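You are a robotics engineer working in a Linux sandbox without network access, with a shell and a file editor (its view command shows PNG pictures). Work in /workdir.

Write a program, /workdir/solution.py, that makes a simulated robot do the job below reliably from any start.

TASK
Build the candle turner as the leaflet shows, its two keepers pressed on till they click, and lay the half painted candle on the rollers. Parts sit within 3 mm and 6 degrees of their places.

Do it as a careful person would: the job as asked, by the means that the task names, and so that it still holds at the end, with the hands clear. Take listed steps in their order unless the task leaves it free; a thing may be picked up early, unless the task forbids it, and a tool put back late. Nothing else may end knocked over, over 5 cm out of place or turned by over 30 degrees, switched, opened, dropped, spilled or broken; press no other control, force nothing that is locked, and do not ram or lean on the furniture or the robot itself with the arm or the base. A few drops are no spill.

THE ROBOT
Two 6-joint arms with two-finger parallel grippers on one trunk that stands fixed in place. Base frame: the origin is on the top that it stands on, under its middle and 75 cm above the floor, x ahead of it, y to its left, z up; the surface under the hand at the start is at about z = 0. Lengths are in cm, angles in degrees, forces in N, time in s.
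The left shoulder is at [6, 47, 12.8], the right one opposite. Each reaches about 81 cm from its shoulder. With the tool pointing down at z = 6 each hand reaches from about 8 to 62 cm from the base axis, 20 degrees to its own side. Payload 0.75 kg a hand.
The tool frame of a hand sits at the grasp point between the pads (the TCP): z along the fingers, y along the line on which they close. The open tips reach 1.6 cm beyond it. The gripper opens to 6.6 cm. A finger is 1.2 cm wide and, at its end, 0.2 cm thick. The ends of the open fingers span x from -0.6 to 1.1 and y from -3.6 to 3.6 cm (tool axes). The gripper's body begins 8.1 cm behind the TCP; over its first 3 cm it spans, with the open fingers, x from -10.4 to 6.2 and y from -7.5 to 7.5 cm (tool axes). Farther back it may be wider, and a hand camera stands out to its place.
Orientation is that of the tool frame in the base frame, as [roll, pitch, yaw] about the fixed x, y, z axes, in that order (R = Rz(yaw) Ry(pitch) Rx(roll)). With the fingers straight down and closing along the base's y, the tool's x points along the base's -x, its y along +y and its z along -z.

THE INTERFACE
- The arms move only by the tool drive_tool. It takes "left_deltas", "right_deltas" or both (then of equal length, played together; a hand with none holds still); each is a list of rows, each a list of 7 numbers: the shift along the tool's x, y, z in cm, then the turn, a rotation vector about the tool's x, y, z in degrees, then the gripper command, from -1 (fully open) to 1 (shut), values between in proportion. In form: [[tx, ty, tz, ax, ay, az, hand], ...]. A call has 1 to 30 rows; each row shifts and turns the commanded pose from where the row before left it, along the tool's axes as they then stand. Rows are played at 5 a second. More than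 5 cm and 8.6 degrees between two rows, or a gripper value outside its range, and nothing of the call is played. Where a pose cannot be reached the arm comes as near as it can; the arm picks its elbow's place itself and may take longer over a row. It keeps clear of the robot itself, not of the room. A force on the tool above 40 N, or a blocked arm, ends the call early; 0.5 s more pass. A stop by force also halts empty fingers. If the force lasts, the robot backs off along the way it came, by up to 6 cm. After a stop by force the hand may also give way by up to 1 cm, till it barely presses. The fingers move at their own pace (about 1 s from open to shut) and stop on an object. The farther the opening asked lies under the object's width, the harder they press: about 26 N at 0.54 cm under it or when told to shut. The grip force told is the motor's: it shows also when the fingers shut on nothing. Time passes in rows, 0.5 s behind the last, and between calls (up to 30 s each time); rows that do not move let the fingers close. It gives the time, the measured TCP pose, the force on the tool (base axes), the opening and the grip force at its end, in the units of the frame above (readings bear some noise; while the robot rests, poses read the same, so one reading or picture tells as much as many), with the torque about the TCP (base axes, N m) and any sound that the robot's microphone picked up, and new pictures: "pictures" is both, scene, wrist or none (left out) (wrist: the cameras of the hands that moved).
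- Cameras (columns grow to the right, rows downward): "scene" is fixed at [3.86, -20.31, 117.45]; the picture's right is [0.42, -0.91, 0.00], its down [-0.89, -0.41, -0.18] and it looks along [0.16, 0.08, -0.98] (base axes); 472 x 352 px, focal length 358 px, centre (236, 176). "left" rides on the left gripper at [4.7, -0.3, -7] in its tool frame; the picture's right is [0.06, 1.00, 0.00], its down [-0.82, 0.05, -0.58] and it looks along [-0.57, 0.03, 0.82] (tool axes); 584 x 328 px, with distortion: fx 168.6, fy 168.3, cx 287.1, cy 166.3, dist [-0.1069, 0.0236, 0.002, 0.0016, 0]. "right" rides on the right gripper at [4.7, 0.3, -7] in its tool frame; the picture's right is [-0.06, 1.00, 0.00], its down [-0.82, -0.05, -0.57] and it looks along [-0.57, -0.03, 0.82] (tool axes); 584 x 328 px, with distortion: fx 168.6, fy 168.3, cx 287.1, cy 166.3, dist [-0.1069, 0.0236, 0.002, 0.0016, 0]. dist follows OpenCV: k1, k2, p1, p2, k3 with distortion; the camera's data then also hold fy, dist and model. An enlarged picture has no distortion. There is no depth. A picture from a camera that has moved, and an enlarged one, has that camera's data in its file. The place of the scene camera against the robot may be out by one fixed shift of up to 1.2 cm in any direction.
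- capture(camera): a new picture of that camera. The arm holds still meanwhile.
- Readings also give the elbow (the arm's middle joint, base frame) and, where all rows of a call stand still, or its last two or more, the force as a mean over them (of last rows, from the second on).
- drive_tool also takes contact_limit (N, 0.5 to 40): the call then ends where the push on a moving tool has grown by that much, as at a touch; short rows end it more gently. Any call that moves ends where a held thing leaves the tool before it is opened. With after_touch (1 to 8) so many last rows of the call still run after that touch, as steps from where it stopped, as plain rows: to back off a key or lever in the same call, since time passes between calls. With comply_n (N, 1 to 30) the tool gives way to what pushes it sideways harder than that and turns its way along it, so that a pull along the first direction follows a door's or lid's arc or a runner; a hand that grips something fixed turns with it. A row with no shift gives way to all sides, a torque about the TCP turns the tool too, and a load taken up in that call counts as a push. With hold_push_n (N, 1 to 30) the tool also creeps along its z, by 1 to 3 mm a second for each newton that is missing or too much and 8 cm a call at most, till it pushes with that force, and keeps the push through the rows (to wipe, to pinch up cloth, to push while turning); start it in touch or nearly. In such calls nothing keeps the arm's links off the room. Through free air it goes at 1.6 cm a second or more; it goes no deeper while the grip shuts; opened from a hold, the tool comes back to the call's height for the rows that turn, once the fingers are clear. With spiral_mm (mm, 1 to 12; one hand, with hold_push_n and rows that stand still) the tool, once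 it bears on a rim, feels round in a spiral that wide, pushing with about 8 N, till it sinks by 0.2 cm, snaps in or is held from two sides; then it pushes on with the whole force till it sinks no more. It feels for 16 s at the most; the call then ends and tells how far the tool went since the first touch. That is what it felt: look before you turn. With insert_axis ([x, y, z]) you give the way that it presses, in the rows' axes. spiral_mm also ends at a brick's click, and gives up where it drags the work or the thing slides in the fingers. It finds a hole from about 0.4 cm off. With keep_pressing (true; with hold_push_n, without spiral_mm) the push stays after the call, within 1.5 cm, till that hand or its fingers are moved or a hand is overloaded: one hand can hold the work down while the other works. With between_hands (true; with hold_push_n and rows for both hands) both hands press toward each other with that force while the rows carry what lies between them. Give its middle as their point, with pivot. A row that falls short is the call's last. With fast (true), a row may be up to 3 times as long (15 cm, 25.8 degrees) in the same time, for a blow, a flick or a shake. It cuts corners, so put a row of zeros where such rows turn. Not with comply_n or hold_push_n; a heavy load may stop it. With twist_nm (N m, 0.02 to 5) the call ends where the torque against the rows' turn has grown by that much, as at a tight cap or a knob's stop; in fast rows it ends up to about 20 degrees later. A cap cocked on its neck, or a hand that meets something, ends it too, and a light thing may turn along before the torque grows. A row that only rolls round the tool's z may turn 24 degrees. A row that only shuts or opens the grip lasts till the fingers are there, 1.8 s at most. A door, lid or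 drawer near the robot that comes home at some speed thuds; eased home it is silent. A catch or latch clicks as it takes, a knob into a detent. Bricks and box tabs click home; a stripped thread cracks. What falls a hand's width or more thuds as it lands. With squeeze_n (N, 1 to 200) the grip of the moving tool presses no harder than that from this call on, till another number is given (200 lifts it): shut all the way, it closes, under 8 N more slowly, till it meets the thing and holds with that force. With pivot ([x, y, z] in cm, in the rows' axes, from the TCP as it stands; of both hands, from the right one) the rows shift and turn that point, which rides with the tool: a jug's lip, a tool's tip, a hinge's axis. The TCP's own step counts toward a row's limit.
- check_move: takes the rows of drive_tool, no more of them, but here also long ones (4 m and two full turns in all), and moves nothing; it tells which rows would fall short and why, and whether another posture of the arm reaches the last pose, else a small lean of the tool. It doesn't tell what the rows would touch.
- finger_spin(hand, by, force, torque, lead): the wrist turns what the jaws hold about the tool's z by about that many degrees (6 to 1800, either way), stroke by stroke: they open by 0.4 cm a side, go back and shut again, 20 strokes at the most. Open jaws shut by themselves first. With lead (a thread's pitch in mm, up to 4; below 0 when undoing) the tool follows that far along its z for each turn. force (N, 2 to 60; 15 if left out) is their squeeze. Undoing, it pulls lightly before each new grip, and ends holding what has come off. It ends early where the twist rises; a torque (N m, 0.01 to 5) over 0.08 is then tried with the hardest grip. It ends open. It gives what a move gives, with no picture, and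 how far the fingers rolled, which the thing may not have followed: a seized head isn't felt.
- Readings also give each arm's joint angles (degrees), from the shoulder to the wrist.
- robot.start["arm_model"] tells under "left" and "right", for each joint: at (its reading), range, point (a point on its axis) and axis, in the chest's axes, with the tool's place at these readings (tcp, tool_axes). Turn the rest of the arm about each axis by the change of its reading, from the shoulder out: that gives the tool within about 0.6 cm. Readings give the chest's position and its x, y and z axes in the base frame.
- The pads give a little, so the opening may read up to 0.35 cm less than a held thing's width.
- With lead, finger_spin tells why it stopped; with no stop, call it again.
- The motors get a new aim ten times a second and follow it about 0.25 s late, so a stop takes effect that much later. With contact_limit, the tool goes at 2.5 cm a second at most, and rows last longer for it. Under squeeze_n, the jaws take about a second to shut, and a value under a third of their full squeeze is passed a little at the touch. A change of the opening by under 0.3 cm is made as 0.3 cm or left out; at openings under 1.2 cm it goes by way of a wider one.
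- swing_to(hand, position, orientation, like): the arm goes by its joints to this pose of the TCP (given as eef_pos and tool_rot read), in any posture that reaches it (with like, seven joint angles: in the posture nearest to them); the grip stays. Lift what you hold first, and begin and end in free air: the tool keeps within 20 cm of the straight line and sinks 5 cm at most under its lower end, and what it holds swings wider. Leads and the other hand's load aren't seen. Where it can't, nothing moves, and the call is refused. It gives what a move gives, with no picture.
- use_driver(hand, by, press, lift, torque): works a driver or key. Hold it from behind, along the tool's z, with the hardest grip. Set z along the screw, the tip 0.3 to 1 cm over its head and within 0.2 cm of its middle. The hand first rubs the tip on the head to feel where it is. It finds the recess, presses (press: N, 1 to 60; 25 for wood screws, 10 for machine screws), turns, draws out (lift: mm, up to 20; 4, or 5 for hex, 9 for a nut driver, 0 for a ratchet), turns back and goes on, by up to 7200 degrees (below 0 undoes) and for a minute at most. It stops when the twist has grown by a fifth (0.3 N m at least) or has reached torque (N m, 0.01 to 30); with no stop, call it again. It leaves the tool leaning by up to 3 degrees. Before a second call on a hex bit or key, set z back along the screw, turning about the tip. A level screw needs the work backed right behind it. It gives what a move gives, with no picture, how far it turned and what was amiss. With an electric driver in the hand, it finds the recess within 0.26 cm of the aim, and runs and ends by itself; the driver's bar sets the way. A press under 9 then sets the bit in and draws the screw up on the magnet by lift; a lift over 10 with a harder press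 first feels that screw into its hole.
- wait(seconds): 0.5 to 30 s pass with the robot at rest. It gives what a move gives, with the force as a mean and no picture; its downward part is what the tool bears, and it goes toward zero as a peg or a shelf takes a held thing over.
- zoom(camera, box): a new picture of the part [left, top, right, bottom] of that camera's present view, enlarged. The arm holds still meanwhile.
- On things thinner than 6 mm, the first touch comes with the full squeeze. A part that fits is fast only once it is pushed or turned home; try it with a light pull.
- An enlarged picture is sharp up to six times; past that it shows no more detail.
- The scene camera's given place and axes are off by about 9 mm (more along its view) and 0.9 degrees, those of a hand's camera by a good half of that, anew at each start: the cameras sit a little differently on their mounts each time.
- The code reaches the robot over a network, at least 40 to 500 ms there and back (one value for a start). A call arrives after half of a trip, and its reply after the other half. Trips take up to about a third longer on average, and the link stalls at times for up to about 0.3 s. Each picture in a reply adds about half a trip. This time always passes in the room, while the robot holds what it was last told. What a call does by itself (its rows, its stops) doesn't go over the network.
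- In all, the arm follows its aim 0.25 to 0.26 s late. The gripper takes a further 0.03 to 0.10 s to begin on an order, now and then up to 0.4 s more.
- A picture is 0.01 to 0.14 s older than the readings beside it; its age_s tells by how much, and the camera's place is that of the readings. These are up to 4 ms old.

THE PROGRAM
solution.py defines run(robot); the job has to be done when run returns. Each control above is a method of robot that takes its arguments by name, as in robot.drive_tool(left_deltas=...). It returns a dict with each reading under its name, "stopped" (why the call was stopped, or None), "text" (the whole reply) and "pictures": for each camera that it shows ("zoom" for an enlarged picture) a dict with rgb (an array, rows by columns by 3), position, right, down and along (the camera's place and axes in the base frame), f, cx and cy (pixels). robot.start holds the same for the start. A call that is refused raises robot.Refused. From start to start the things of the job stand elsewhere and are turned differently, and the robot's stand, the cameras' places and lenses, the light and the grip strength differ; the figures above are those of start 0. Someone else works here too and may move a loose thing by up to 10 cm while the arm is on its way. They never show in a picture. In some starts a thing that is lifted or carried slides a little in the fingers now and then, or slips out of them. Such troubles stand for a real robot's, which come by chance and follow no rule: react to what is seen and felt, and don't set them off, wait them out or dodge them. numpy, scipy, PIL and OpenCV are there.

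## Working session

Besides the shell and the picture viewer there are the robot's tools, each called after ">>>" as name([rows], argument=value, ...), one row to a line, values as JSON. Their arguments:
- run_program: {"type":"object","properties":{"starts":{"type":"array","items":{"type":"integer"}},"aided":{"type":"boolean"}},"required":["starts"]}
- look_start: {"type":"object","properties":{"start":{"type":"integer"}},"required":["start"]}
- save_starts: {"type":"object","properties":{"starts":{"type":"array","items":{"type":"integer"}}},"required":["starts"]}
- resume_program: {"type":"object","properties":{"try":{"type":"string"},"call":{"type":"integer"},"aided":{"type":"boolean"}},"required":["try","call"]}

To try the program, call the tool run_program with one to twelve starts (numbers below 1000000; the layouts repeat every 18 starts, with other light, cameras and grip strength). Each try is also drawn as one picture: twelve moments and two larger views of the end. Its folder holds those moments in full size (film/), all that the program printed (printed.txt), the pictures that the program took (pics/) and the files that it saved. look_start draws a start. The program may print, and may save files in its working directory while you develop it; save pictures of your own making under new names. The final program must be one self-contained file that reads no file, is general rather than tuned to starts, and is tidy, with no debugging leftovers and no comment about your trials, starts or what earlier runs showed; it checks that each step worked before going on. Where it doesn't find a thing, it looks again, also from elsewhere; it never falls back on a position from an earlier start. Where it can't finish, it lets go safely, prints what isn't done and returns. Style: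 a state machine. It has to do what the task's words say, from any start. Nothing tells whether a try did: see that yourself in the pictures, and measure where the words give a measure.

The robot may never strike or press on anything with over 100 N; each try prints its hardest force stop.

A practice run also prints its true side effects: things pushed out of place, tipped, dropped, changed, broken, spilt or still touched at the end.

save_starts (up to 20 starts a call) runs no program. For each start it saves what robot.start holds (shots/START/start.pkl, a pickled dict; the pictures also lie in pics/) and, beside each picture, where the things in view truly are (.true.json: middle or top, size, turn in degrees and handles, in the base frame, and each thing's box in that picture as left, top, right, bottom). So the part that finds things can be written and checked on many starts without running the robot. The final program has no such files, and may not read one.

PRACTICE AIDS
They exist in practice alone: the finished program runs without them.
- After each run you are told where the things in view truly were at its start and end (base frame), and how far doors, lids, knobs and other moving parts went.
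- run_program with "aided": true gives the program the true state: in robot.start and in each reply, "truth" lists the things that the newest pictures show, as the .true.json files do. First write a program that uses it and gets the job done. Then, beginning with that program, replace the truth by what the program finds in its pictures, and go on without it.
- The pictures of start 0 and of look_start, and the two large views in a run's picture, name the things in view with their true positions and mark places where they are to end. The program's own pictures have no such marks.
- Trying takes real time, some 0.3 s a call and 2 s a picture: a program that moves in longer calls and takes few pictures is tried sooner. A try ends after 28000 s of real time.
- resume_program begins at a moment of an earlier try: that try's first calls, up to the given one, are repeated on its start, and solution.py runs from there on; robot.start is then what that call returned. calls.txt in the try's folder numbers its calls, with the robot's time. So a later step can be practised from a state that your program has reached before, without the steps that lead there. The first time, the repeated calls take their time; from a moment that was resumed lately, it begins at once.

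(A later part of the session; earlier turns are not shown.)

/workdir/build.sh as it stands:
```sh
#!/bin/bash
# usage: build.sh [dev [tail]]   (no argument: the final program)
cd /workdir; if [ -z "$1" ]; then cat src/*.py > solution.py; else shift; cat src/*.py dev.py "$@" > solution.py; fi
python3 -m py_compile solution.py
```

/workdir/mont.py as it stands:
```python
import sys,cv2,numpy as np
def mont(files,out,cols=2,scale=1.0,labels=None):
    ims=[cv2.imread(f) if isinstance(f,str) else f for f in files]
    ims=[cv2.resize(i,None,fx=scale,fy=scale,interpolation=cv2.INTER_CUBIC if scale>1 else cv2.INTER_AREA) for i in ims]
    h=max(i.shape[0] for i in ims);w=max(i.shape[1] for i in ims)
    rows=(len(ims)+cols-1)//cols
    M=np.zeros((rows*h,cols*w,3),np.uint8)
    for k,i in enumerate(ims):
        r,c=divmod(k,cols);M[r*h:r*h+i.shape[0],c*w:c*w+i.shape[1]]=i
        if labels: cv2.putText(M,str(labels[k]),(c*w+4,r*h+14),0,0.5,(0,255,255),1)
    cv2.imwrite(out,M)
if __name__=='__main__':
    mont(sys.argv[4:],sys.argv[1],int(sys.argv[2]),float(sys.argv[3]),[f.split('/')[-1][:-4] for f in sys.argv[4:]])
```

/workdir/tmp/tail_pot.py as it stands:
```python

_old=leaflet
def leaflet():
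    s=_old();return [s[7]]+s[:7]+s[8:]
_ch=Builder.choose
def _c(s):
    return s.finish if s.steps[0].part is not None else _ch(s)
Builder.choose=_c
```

```bash
cd /workdir; for s in 48 60; do grep -v "would fall short" runs/022_start$s/trace.txt | sed -n '14,200p' | grep -vE " cal | base " | cut -c1-175; echo; done
```

```text
 14    6 == choose  
 14    6 == prepare lacquer pot 
 20    6    ! every row is in reach
 21    6    ! every row is in reach
 22    6    ! every row is in reach
 23    6    ! every row is in reach
 23    6   plan right [-18.72 -25.47   1.49] r[-70. -62.  66.] tilt 21 w3.0 open 4.8 [ -8.44 -33.1    2.51] r[-39. -93.  80.]
 23    6 == approach lacquer pot 
 24   26   move r [ -6.  -10.   16.2] [ 0.02 -0.02  0.2 ] [-0.1  0.1  0.1] w6.60 [-5. -5. -2.]
 25   26   mount True [0.72 0.7  0.7  0.9  0.9  0.9  0.9  0.59 0.54] [ 0.68  0.22 -0.45] [0.2 0.1 0. ]
 27   29   move r [-3.   1.8 14. ] [ 0.04 -0.17  0.  ] [-0.1  0.1 -0.1] w6.60 [-6. -8. -2.]
 29   32   move r [-1.9 -6.1 13. ] [ 0.1  -0.07 -0.  ] [ 0.1  0.1 -0.1] w6.60 [ 9.  8. -1.]
 31   36   move r [-20.  -25.1   9.7] [-0.02 -0.04 -0.01] [-0.2  0.2 -0. ] w6.60 [ 6.  4. -2.]
 32   36   refine 0.82 [-0.07  0.06  0.05] [0.2 1.7 0.6] [-18.78 -25.39   1.48] r[-68. -61.  67.]  ERR [-0.07 -0.    0.13] z[ 0.4 -0.1] tilt 88
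 33   38   move r [-20.  -24.9   5.3] [-0.03  0.03  0.03] [ 0.1 -0.  -0. ] w4.80 [0. 0. 4.]
 34   38   refine 0.79 [-0.02  0.    0.  ] [ 0.   0.  -0.2] [-18.8  -25.39   1.48] r[-68. -61.  67.]  ERR [-0.09  0.    0.14] z[ 0.4 -0.1] tilt 88
 35   40   move r [-20.1 -25.    2.8] [-0.03 -0.09  0.01] [0.1 0.  0.1] w4.80 [-0.  2.  4.]
 35   40 == grasp lacquer pot 
 36   41   grip w2.83 32.9
 37   42   move r [-20.1 -25.1   5.3] [-0.02  0.01  0.08] [ 0.2 -0.1  0. ] w2.83 [ 0. -0. -7.]
 37   42 == set_down lacquer pot 
 38   46   move r [ -9.6 -33.8   8.4] [ 0.02 -0.02  0.07] [ 0.  -0.  -0.1] w2.83 [-7. -0. -0.]
 39   47   move r [ -9.7 -33.9   6. ] [-0.04 -0.12 -0.1 ] [-0.2  0.1 -0.2] w2.83 [ 2. -0.  3.]
 40   47   load 0.77 [-0.03 -0.    0.2 ] [-0.   0.5  0.2] vs target [ 0.08 -0.23  2.16] [-0.5  0.4 -0.2]  ERR [-0.01 -0.04 -0.12] z[ 0.1 -0.3] tilt 93
 41   49   move r [ -9.7 -33.8   4.5] [-0.06  0.04  0.04] [-0.2  0.1 -0.2] w2.83 [ 2. -1.  4.]
 42   51   move r [ -9.7 -33.7   3.8] [-0.02  0.09  0.08] [-0.1  0.  -0.2] w2.83 [-0. -1.  7.]
 43   52   grip w4.64 0.0
 44   54   move r [ -9.8 -33.7   6.6] [-0.09 -0.01  0.01] [-0.1  0.1 -0.1] w4.64 [ 0.  0. -6.]
 45   55   move r [ -9.7 -33.6   9. ] [ 0.07  0.03 -0.16] [-0. -0.  0.] w6.60 [ 1.  0. -5.]
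 45   55 == prepare lacquer pot 
 46   55    ! every row is in reach
 47   55    ! every row is in reach
 47   55   plan right [ -8.46 -33.02   2.51] r[-53. -91.  91.] tilt 40 w3.0 open 4.8 [-10.  -34.    0.9] r[ 0.  0. 60.]
 47   55 == approach lacquer pot 
 48   59   move r [-10.6 -34.5  10.8] [-0.1  -0.01  0.12] [-0.5 -0.2  0. ] w6.60 [ 5. -4.  1.]
 49   59   refine 0.89 [ 0.16 -0.25 -0.  ] [-1.9  3.4  0.6] [ -8.32 -33.25   2.38] r[-50. -87.  94.]  ERR [-0.07 -0.06  0.01] z[ 0.5 -0.3] tilt 88
 50   61   move r [-10.4 -34.7   6.3] [-0.14  0.01  0.04] [ 0.  -0.1 -0.2] w4.80 [ 1. -1.  5.]
 51   61   refine 0.80 [-0.01 -0.01 -0.01] [ 0.1 -0.2  0.1] [ -8.33 -33.26   2.38] r[-50. -88.  93.]  ERR [-0.08 -0.07 -0.  ] z[ 0.5 -0.3] tilt 88
 52   63   move r [-10.2 -34.7   3.7] [ 0.02  0.11 -0.01] [-0.1  0.2 -0.1] w4.80 [-0. -2.  4.]
 52   63 == grasp lacquer pot 
 53   65   grip w3.04 33.1
 54   66   move r [-10.  -34.7   6. ] [ 0.12 -0.04 -0.1 ] [ 0.4  0.2 -0.3] w3.04 [ 0.  1. -7.]
 54   66 == set_down lacquer pot 
 55   72   move r [ -9.3 -34.9   8.9] [-0.13 -0.05  0.07] [ 0.1  0.1 -0.1] w3.04 [-7.  2.  0.]
 56   74   move r [ -9.3 -34.9   5.8] [-0.16 -0.04 -0.01] [0.1 0.3 0.2] w3.04 [ 1. -1.  4.]
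 57   74   load 0.88 [-0.04 -0.    0.12] [ 0.1 -0.6  0.1] vs target [-0.18 -0.05  2.36] [-0.5 -0.2  0.3]  ERR [ 0.01 -0.04 -0.04] z[ 0. -0.] tilt 2
 58   75   move r [ -9.4 -34.9   4. ] [-0.23 -0.02 -0.01] [-0.   0.5  0.1] w3.04 [-4. -0.  3.]
 59   77   move r [ -9.1 -34.8   3.4] [0.06 0.03 0.1 ] [ 0.3 -0.  -0.2] w3.04 [-8.  1.  8.]
 60   78   grip w3.64 0.0
 61   80   move r [ -9.  -34.8   6.4] [0.01 0.08 0.1 ] [ 0.2  0.1 -0.2] w3.64 [ 0. -1. -6.]
 62   82   move r [ -9.  -34.8   8.8] [ 0.02 -0.03 -0.09] [-0.   0.2 -0. ] w6.60 [ 0. -1. -6.]
 62   82 == prepare lacquer pot 
 63   82    ! every row is in reach
 63   82   plan right [ -9.94 -33.97   0.9 ] r[-0.  0. 60.] tilt 0 w3.0 open 4.8 seat
 63   82 == approach lacquer pot 
 64   86   move r [ -9.5 -34.   11.2] [ 0.08 -0.02  0.02] [ 0.1  0.  -0.2] w6.60 [8. 1. 1.]
 65   86   refine 0.93 [-0.01  0.02 -0.  ] [-0.1 -0.3 -0.1] [ -9.93 -33.96   0.9 ] r[-0. -0. 60.]  ERR [-0.04  0.04 -0.  ] z[-0.  0.] tilt 0
 66   88   move r [ -9.6 -33.9   6.7] [ 0.02  0.02 -0.04] [ 0.1 -0.2  0.3] w4.80 [1. 1. 4.]
 67   88   refine 0.95 [ 0.   -0.02 -0.01] [ 0.  -0.2 -0. ] [ -9.92 -33.98   0.89] r[-0. -0. 60.]  ERR [-0.04  0.03 -0.01] z[-0.  0.] tilt 0
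 68   89   move r [ -9.7 -33.9   4.3] [-0.13  0.1   0.1 ] [0.  0.  0.2] w4.80 [1. 0. 5.]
 68   89 == grasp lacquer pot 
 69   91   grip w2.94 33.4
 70   92   move r [ -9.7 -33.8   6.8] [-0.01  0.06  0.14] [-0.2  0.  -0.1] w2.94 [ 1.  0. -7.]
 70   92 == bring lacquer pot 
 71   96   move r [-4.1 -8.9  9.8] [-0.22 -0.26  0.03] [ 0.1  0.4 -0.2] w2.92 [-6. -4. -0.]
 72   97   move r [-3.9 -8.7  7.9] [-0.1  -0.03 -0.1 ] [ 0.1  0.2 -0.1] w2.92 [1. 0. 4.]
 73   97   load 0.80 [-0.07 -0.01  0.09] [ 0.  -1.2  0. ] vs target [-0.01  0.04  3.03] [ 0.9 -0.6 -0. ]  ERR [ 0.07  0.01 -0.16] z[-0.2 -0.1] tilt 0
 74   99   move r [-3.8 -8.5  6.9] [ 0.07  0.14 -0.09] [ 0.1 -0.2 -0.1] w2.92 [-6. -6. -1.]
 75   99   load 0.74 [-0.  0. -0.] [0. 0. 0.] vs target [0.1  0.16 2.11] [ 0.1 -0.2  0. ]  ERR [-0.01 -0.04 -0.09] z[-0.1 -0.2] tilt 1
 76  100   move r [-3.9 -8.7  6.5] [-0.06 -0.03 -0.05] [-0.3  0.2 -0.1] w2.92 [1. 1. 4.]
 77  101   move r [-3.9 -8.7  6.5] [ 0.03 -0.07 -0.02] [-0.2  0.  -0. ] w2.92 [ 8.  7. -2.]
 78  102   move r [-3.9 -8.7  6.4] [ 0.03 -0.06  0.06] [-0.1  0.1 -0. ] w2.92 [ 8.  6. -1.]
 79  103   move r [-3.9 -8.7  6.2] [ 0.03 -0.02 -0.1 ] [ 0.1 -0.2  0.1] w2.92 [6. 6. 0.]
 79  103 == insert lacquer pot 
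 80  104   move r [-3.9 -8.7  5.7] [-0.05  0.02  0.07] [ 0.2 -0.1 -0. ] w2.92 [3. 2. 4.]
 81  105   move r [-3.9 -8.7  5.2] [ 0.03 -0.01  0.03] [-0.1 -0.1 -0.1] w2.92 [1. 0. 4.]
 82  107   move r [-3.9 -8.6  4.7] [-0.    0.07  0.05] [-0.  0. -0.] w2.92 [1. 2. 5.]
 83  107   load 0.69 [-0.    0.01 -0.  ] [ 0.  0. -0.] vs target [-0.01  0.08 -0.11] [ 0. -0. -0.]  ERR [-0.02 -0.02 -0.11] z[-0.1 -0.2] tilt 1
 83  107   miss 0.08 -0.11 0.0 fit 0.68  ERR [-0.03 -0.02 -0.11] z[-0.1 -0.2] tilt 1
 84  108   grip w4.62 0.2
 85  110   move r [-3.7 -8.4  7.7] [0.18 0.19 0.03] [ 0.2 -0.1 -0. ] w4.62 [ 1.  1. -7.]
 86  112   move r [-3.7 -8.4 10.2] [0.   0.03 0.02] [ 0.1 -0.2 -0.1] w6.60 [ 0.  1. -6.]
 86  112 == check lacquer pot 
 87  112   miss 0.07 -0.06 0.9 fit 0.93  ERR [ 0.02 -0.04 -0.06] z[-0.1 -0. ] tilt 0
 87  112 == finish lacquer pot 
 88  116   move r [-12.9 -40.2  25. ] [-0.12 -0.05 -0.06] [-0.2  0.2  0. ] w6.60 [ 6. -1.  5.]

 14    6 == choose  
 14    6 == prepare lacquer pot 
 15    6    ! every row is in reach
 16    6    ! every row is in reach
 17    6    ! every row is in reach
 17    6   plan right [-18.24 -18.15   1.49] r[-66. -68.  73.] tilt 15 w3.0 open 4.8 [ -8.44 -15.1    2.51] r[-39. -93.  80.]
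 17    6 == approach lacquer pot 
 18   28   move r [ -6.1 -10.   16. ] [-0.12 -0.02  0.02] [-0.1  0.2 -0.1] w6.60 [2. 1. 4.]
 19   28   mount True [0.66 0.65 0.93 0.93 0.93 0.6  0.47 0.5  0.49] [-0.17  0.07  0.02] [ 0.1 -0.1  0.3]
 21   31   move r [-3.  2. 14.] [-0.02 -0.03 -0.01] [ 0.1 -0.   0.2] w6.60 [-4. -7. -2.]
 23   35   move r [-2.1 -6.  12.9] [-0.07  0.03 -0.05] [-0.1 -0.1 -0.1] w6.60 [ 7.  7. -0.]
 25   38   move r [-19.9 -17.8   9.9] [-0.    0.08  0.06] [-0.1  0.1 -0. ] w6.60 [3. 6. 0.]
 26   38   refine 0.87 [ 0.08 -0.05 -0.45] [-0.1  2.2 -0.4] [-18.17 -18.21   0.97] r[-64. -67.  73.]  ERR [ 0.15 -0.08 -0.35] z[-0.1 -0.6] tilt 88
 27   40    ! right hand out of reach, approached as far as the arm can: row 2 (row 2: the arm would meet the robot's body; short by 0.4 cm and 0.0 degrees)
 27   40   move r [-19.9 -17.9   9.3] [-0.11  0.06  4.42] [-0.1 -2.   0.6] w4.79 [1. 0. 4.]
 28   40   refine 0.89 [ 0.02  0.   -0.01] [-0.   0.3  0.4] [-18.15 -18.2    0.95] r[-64. -67.  74.]  ERR [ 0.16 -0.08 -0.36] z[-0.2 -0.6] tilt 88
 29   41    ! right hand out of reach, approached as far as the arm can: row 1 (row 1: the arm would meet the robot's body; short by 0.6 cm and 1.0 degrees)
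 29   41   move r [-19.9 -17.9   9.3] [-0.14  0.05  6.88] [-0.1 -2.3  0.2] w4.79 [0. 0. 4.]
 29   41 == grasp lacquer pot 
 30   43   move r [-20.  -18.   10.1] [-0.08 -0.18 -0.23] [-0.2  0.8 -0.6] w4.79 [-0.  1. -6.]
 32   45   move r [-20.  -18.1  12.5] [-0.06 -0.05 -0.04] [-0.1  0.2 -0.1] w6.60 [ 0.  2. -6.]
 32   45 == find lacquer pot 
 33   45   search lacquer pot 1.81 [-18.19 -18.16   1.48] r[-66. -68.  72.]  ERR [ 0.12 -0.01  0.11] z[ 0.4 -0.2] tilt 88
 33   45 == choose lacquer pot 
 33   45 == prepare lacquer pot 
 38   45    ! every row is in reach
 39   45    ! every row is in reach
 40   45    ! every row is in reach
 42   45    ! every row is in reach
 42   45   plan right [-18.19 -18.16   1.48] r[-66. -68.  72.] tilt 15 w3.6 open 5.4 [ -9.1  -17.56   2.51] r[-83. -35.  12.]
 42   45 == approach lacquer pot 
 43   55   move r [-19.9 -17.6   9.7] [ 0.06 -0.06 -0.07] [-0.  -0.  -0.2] w6.60 [1. 2. 3.]
 44   55   refine 0.78 [-0.14 -0.03  0.07] [-0.1  2.5  0.9] [-18.33 -18.16   1.47] r[-63. -66.  74.]  ERR [-0.02 -0.04  0.17] z[ 0.4 -0. ] tilt 88
 45   58   move r [-20.  -17.6   5.3] [-0.01 -0.07 -0.05] [0.1 0.1 0.1] w5.41 [1. 2. 4.]
 46   58   refine 0.74 [-0.06  0.09 -0.47] [-0.   0.2  1.1] [-18.39 -18.03   1.  ] r[-63. -67.  75.]  ERR [-0.08  0.05 -0.3 ] z[-0.1 -0.5] tilt 88
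 47   60   move r [-20.1 -17.5   2.3] [-0.   -0.06 -0.01] [-0.1  0.3  0.1] w5.41 [2. 1. 4.]
 47   60 == grasp lacquer pot 
 48   62   grip w3.56 33.3
 49   63   move r [-20.2 -17.5   4.8] [-0.05  0.   -0.02] [-0.1 -0.3 -0.1] w3.56 [ 0. -0. -6.]
 49   63 == set_down lacquer pot 
 50   68   move r [ -9.8 -15.9   9.3] [-0.02 -0.01 -0.01] [ 0.1 -0.1 -0.2] w3.56 [-4. -3. -0.]
 51   69   move r [ -9.7 -15.9   6.3] [-0.01 -0.03  0.02] [0.1 0.1 0. ] w3.56 [1. 1. 4.]
 52   69   load 0.73 [ 0.17  0.03 -0.04] [ 0.1 -0.  -0.1] vs target [-0.11 -0.08  2.57] [ 0.1 -0.   0.1]  ERR [ 0.1   0.02 -0.21] z[ 0.5 -0.9] tilt 94
 53   72   move r [ -9.6 -15.8   4.3] [-0.04 -0.04 -0.05] [-0.1  0.2 -0.2] w3.56 [2. 0. 5.]
 54   73   move r [ -9.5 -15.8   3.6] [ 0.08 -0.01 -0.04] [-0.2 -0.1  0.2] w3.53 [ 0. -2.  8.]
 55   75   grip w5.25 0.1
 56   77   move r [ -9.5 -15.7   6.4] [ 0.01  0.1  -0.07] [-0.1  0.  -0.2] w5.25 [ 0.  0. -6.]
 57   78   move r [ -9.6 -15.7   9. ] [-0.05  0.01  0.03] [ 0.  -0.3  0.3] w6.60 [ 0.  1. -6.]
 57   78 == prepare lacquer pot 
 58   78    ! every row is in reach
 60   78    ! every row is in reach
 61   78    ! every row is in reach
 61   78   plan right [ -9.02 -17.57   2.53] r[-88. -24.  24.] tilt 45 w3.0 open 4.8 [-10.  -16.    0.9] r[ 0.  0. 15.]
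 61   78 == approach lacquer pot 
 62   85   move r [-10.5 -14.8  10.2] [0.14 0.03 0.04] [-0.2 -0.  -0. ] w6.60 [-1. -6. -0.]
 63   85   refine 0.81 [-0.61 -0.49  0.01] [ 4.4  2.5 -0.3] [ -9.64 -18.05   2.38] r[-83. -22.  24.]  ERR [-0.03 -0.1   0.03] z[ 0.7 -0.5] tilt 88
 64   87   move r [-11.2 -15.4   5.8] [ 0.03 -0.01  0.02] [-0.1 -0.2  0.1] w4.79 [-1.  2.  5.]
 65   87   refine 0.79 [0.   0.03 0.01] [0.2 0.1 0.4] [ -9.62 -18.02   2.39] r[-83. -22.  24.]  ERR [-0.03 -0.07  0.04] z[ 0.7 -0.5] tilt 88
 66   89   move r [-11.1 -15.4   3.4] [ 0.13 -0.08  0.07] [-0.2 -0.2 -0.3] w4.79 [1. 2. 3.]
 66   89 == grasp lacquer pot 
 67   91   grip w3.04 33.2
 68   92   move r [-11.1 -15.4   5.7] [-0.04 -0.01 -0.09] [-0.4 -0.2 -0.2] w3.04 [ 1. -0. -7.]
 68   92 == set_down lacquer pot 
 69   98   move r [ -9.8 -16.6  10.2] [ 0.03  0.08 -0.03] [-0.2  0.1  0.1] w3.04 [2. 0. 5.]
 70   99   move r [-10.  -16.6   6.4] [-0.16  0.06 -0.07] [-0.1  0.2  0. ] w3.04 [ 1. -1.  4.]
 71   99   load 0.62 [-0.08  0.02  0.26] [-0.  -0.6  0. ] vs target [-0.24  0.29  2.28] [ 0.3  0.4 -0.1]  ERR [-0.11  0.2  -0.04] z[ 0.  -0.1] tilt 3
 72  102   move r [ -9.8 -16.8   4.7] [-0.06  0.07 -0.02] [ 0.2 -0.   0. ] w3.04 [ 1. -0.  4.]
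 73  103   move r [ -9.7 -16.8   4.1] [0.05 0.12 0.11] [ 0.6 -0.1 -0.1] w3.04 [-1. -1. 12.]
 74  104   grip w4.62 0.0
 75  106   move r [ -9.6 -16.9   6.9] [ 0.13 -0.04 -0.  ] [ 0.1  0.2 -0.4] w4.62 [ 1.  1. -6.]
 76  108   move r [ -9.7 -16.9   9.4] [-0.1   0.05 -0.04] [-0.  -0.  -0.1] w6.60 [ 0.  1. -6.]
 76  108 == prepare lacquer pot 
 77  108    ! every row is in reach
 77  108   plan right [ -9.95 -15.87   0.9 ] r[-0.  0. 15.] tilt 0 w3.0 open 4.8 seat
 77  108 == approach lacquer pot 
 78  113   move r [ -9.6 -15.5  11.2] [0.05 0.15 0.02] [ 0.2 -0.3  0.2] w6.60 [ 1. -0. -3.]
 79  113   refine 0.83 [ 0.05 -0.19 -0.  ] [ 0.2 -0.3  0.4] [ -9.89 -16.06   0.9 ] r[ 0. -0. 15.]  ERR [-0.1   0.03 -0.  ] z[-0.  0.] tilt 0
 80  116   move r [ -9.6 -15.9   6.6] [ 0.02 -0.08 -0.12] [-0.  -0.   0.1] w4.79 [1. 0. 4.]
 81  116   refine 0.93 [ 0.02 -0.02 -0.01] [ 0.2 -0.1 -0.1] [ -9.87 -16.07   0.89] r[ 0. -0. 15.]  ERR [-0.08  0.02 -0.01] z[-0.  0.] tilt 0
 82  118   move r [ -9.7 -15.7   4.2] [-0.05  0.09 -0.01] [ 0.2  0.1 -0.1] w4.79 [0. 0. 4.]
 82  118 == grasp lacquer pot 
 83  120   grip w2.90 33.3
 84  121   move r [ -9.6 -15.8   6.6] [-0.01  0.   -0.07] [-0.   0.1 -0.2] w2.90 [-0. -0. -6.]
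 84  121 == bring lacquer pot 
 85  124   move r [-3.8 -8.5  9.4] [-0.03  0.04 -0.15] [ 0.3 -0.2  0.1] w2.90 [-5. -5. -2.]
 86  124   move r [-3.7 -8.5  7.9] [-0.01  0.01 -0.07] [-0.2 -0.1 -0.3] w2.90 [-0.  0.  4.]
 87  124   load 0.85 [0.01 0.01 0.06] [-0.1 -0.3  0. ] vs target [-0.    0.03  2.97] [ 0.1 -0.2 -0.4]  ERR [-0.01  0.03 -0.14] z[-0.  -0.1] tilt 1
 88  126   move r [-3.7 -8.5  7. ] [-0.01  0.04 -0.03] [ 0.1 -0.2 -0. ] w2.90 [1. 0. 4.]
 89  126   load 0.84 [0. 0. 0.] [-0.  0. -0.] vs target [0.03 0.05 2.15] [ 0.2 -0.3 -0.1]  ERR [ 0.01  0.06 -0.16] z[-0.1 -0.2] tilt 1
 90  128   move r [-3.8 -8.5  6.6] [-0.04 -0.01  0.  ] [-0.1  0.1 -0. ] w2.90 [1. 1. 3.]
 90  128 == insert lacquer pot 
 91  130   move r [-3.7 -8.5  5.5] [ 0.02 -0.03 -0.02] [-0.2  0.   0. ] w2.90 [0. 1. 4.]
 92  132   move r [-3.7 -8.5  5.2] [ 0.05 -0.    0.01] [-0.2  0.   0.1] w2.90 [2. 0. 4.]
 93  133   move r [-3.7 -8.6  4.7] [-0.01 -0.07  0.06] [-0.2  0.1  0.2] w2.90 [-0. -0.  6.]
 94  133   load 0.74 [-0.  0. -0.] [-0. -0.  0.] vs target [ 0.04 -0.05 -0.09] [-0.1 -0.   0.2]  ERR [ 0.04  0.05 -0.1 ] z[-0.1 -0.2] tilt 1
 94  133   miss 0.06 -0.09 0.1 fit 0.75  ERR [ 0.02  0.05 -0.09] z[-0.1 -0.2] tilt 1
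 95  135   grip w4.59 0.0
 96  137   move r [-3.6 -8.7  7.6] [ 0.05 -0.03  0.03] [-0.   0.3 -0.1] w4.59 [-1.  1. -6.]
 97  139   move r [-3.7 -8.7 10.2] [-0.02 -0.02  0.05] [ 0.2 -0.2 -0. ] w6.60 [ 1.  1. -6.]
 97  139 == check lacquer pot 
 98  139   miss 0.04 -0.09 0.9 fit 0.91  ERR [ 0.03 -0.03 -0.09] z[-0.1 -0.1] tilt 0
 98  139 == finish lacquer pot 
 99  143   move r [ -7.4 -35.2  24.8] [-0.14  0.01 -0.16] [-0.2 -0.3  0.2] w6.60 [ 1.  1. -4.]
```

View /workdir/runs/021_start69/film.png

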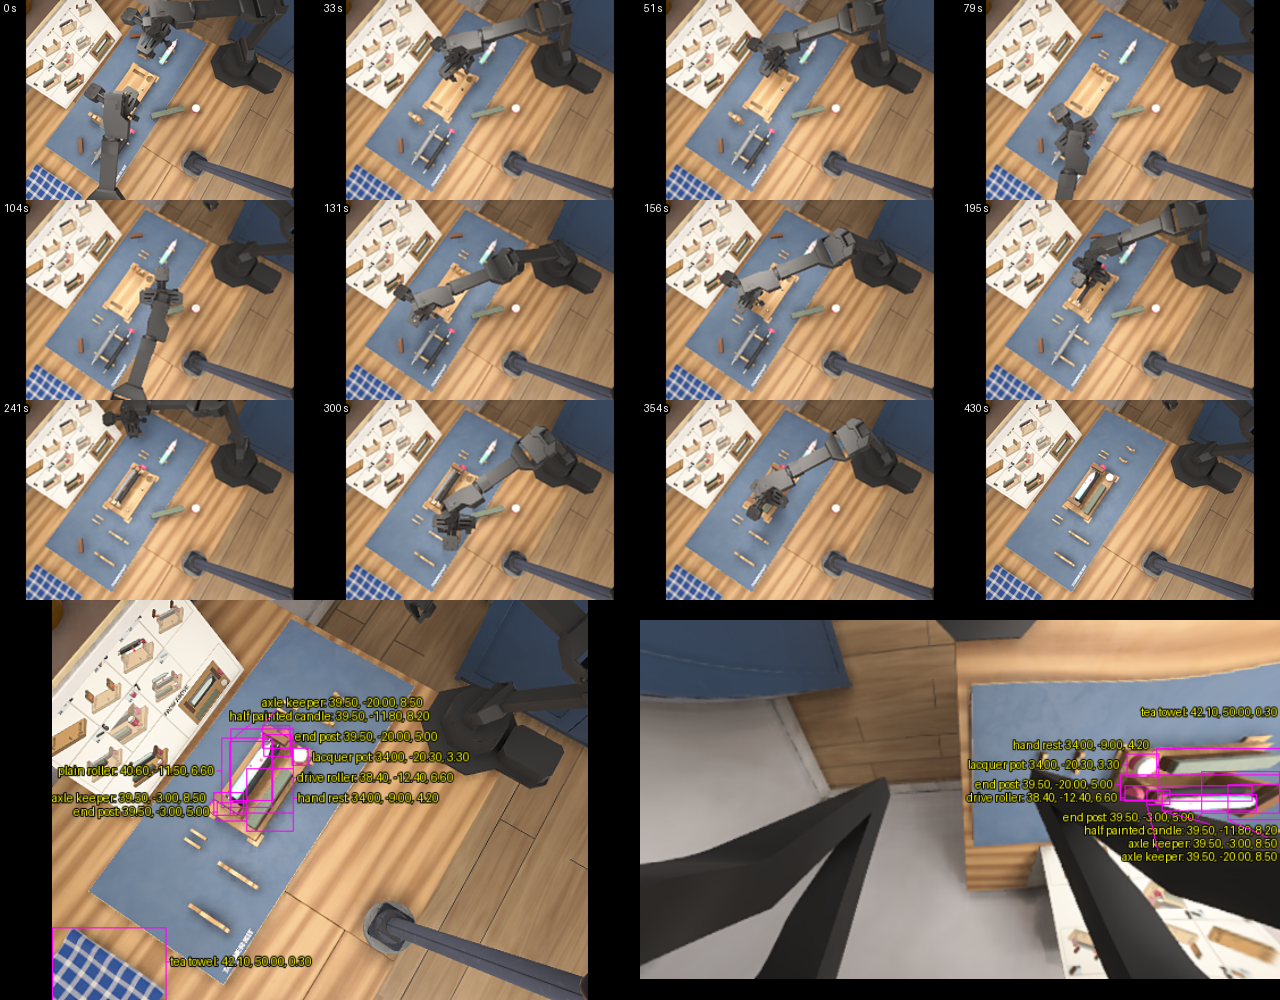

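```bash
cd /workdir && ls runs | head -20; ls runs/001_start0/pics runs/002_start0/pics 2>/dev/null | grep png | head -40; ls runs/021_start69/pics | grep png | tail -4; ls pics tmp | head -80
```

```text
002_start0
003_start10
003_start15
004_start0
005_start0
006_start0
007_start1
007_start14
007_start4
008_start0
009_start0
010_start0
011_start0
012_start0
012_start1
012_start2
012_start3
012_start4
012_start5
012_start6
000_left.png
000_right.png
000_scene.png
001_zoom.png
002_zoom.png
003_zoom.png
004_zoom.png
005_zoom.png
006_zoom.png
007_zoom.png
303_zoom.png
305_zoom.png
309_zoom.png
313_zoom.png
pics:

tmp:
a.png
at.py
b.png
big.png
calib2.pkl
colours.pkl
ds.py
ed.py
l.txt
lag.pkl
lag.py
lagdata.py
leaf.py
loads.py
m.png
o1.txt
o2.txt
plantest.py
replay
sdbg.py
sol_backup.py
src_v1
src_v2
stat_ins.py
t1.py
t10.py
t11.py
t12.py
t13.py
t14.py
t15.py
t16.py
t2.py
t3.py
t4.py
t5.py
t6.py
t7.py
t8.py
t9.py
tail_cm.py
tail_pot.py
v144.pkl
```

```bash
cd /workdir && python3 mont.py tmp/m.png 2 1.3 runs/002_start0/pics/00{1,2,3,4,5,6}_zoom.png && python3 mont.py tmp/a.png 2 1.2 runs/021_start69/pics/{305,313}_zoom.png
```

```text
(no output)
```

View /workdir/tmp/m.png

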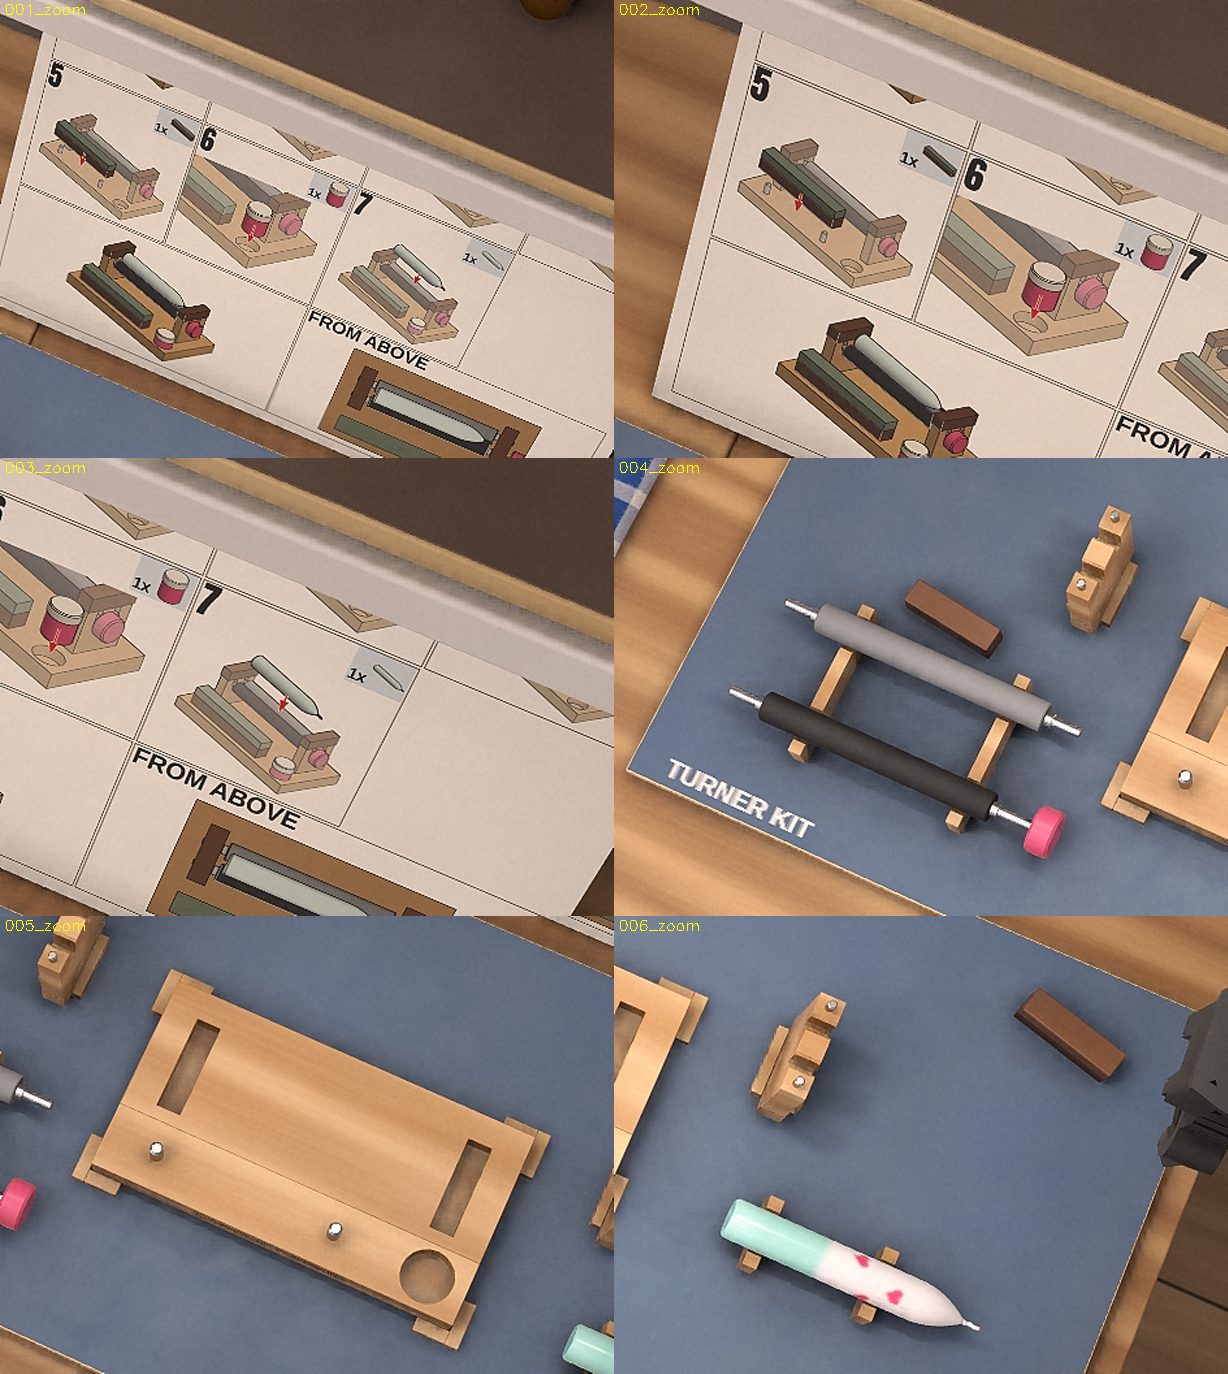

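View /workdir/tmp/a.png

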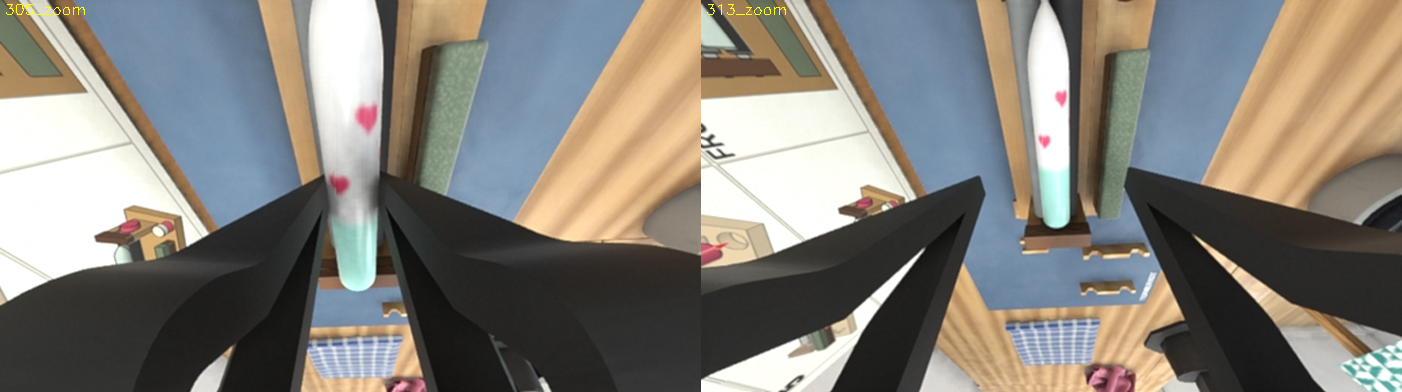

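```bash
cd /workdir && python3 - <<'E'
import cv2,numpy as np,glob
a=cv2.imread('runs/002_start0/pics/004_zoom.png');print(a.shape)
c=cv2.resize(a[25:145,345:420],None,fx=5,fy=5,interpolation=cv2.INTER_CUBIC)
fs=sorted(glob.glob('runs/021_start69/pics/*_zoom.png'))
print([f[-12:-9] for f in fs][:45])
cv2.imwrite('tmp/b.png',c)
E
grep -n "== .*post" runs/021_start69/trace.txt | head -20; ls runs/003_start10/pics | grep png
```

```text
(352, 472, 3)
['006', '007', '008', '010', '011', '012', '013', '014', '015', '016', '019', '020', '022', '025', '027', '029', '037', '039', '048', '053', '057', '058', '060', '063', '065', '067', '075', '087', '089', '097', '100', '110', '116', '118', '121', '128', '130', '136', '140', '142', '148', '152', '155', '157', '164']
14: 14   10 == prepare right post 
16: 14   10 == approach right post 
31: 26   40 == grasp right post 
34: 28   43 == bring right post 
47: 36   53 == insert right post 
57: 43   63 == check right post 
61: 44   63 == choose right post 
62: 44   63 == prepare left post 
64: 44   63 == approach left post 
80: 57   86 == grasp left post 
83: 59   89 == set_down left post 
93: 67  104 == prepare left post 
95: 67  104 == approach left post 
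104: 73  121 == grasp left post 
107: 75  124 == bring left post 
122: 85  146 == insert left post 
132: 93  158 == check left post 
136: 94  158 == choose left post 
000_left.png
000_right.png
000_scene.png
001_zoom.png
002_zoom.png
003_zoom.png
004_zoom.png
005_zoom.png
006_zoom.png
007_zoom.png
008_zoom.png
009_zoom.png
010_zoom.png
011_zoom.png
012_zoom.png
```

View /workdir/tmp/b.png

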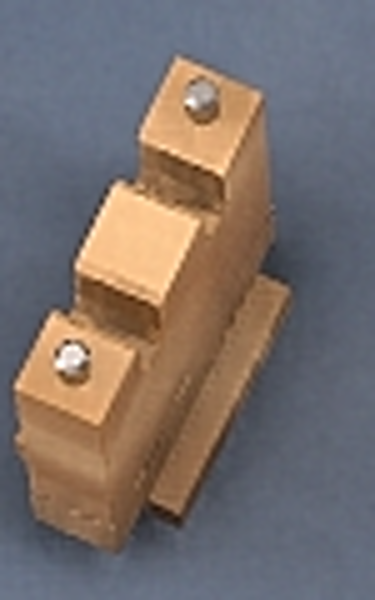

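```bash
cd /workdir && python3 mont.py tmp/m.png 2 1.1 runs/021_start69/pics/{027,063,087,110}_zoom.png
```

```text
(no output)
```

View /workdir/tmp/m.png

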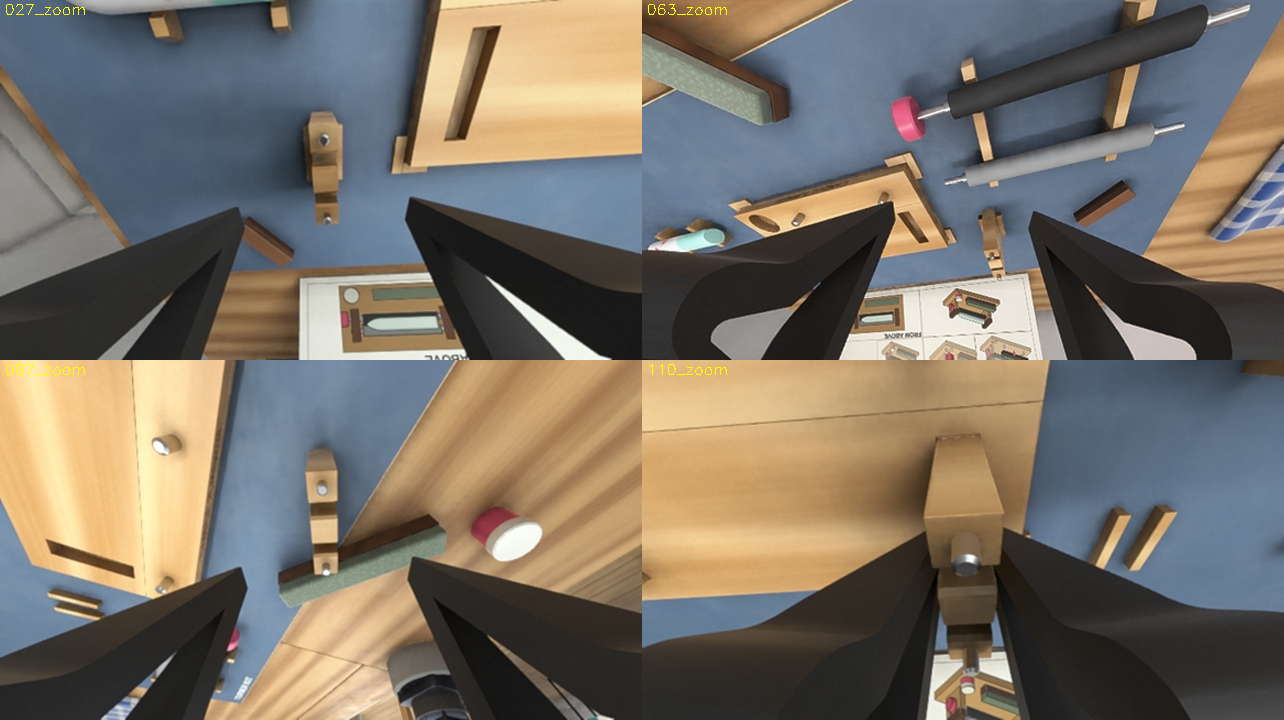

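```bash
cd /workdir && ./build.sh dev
```

```text
(no output)
```

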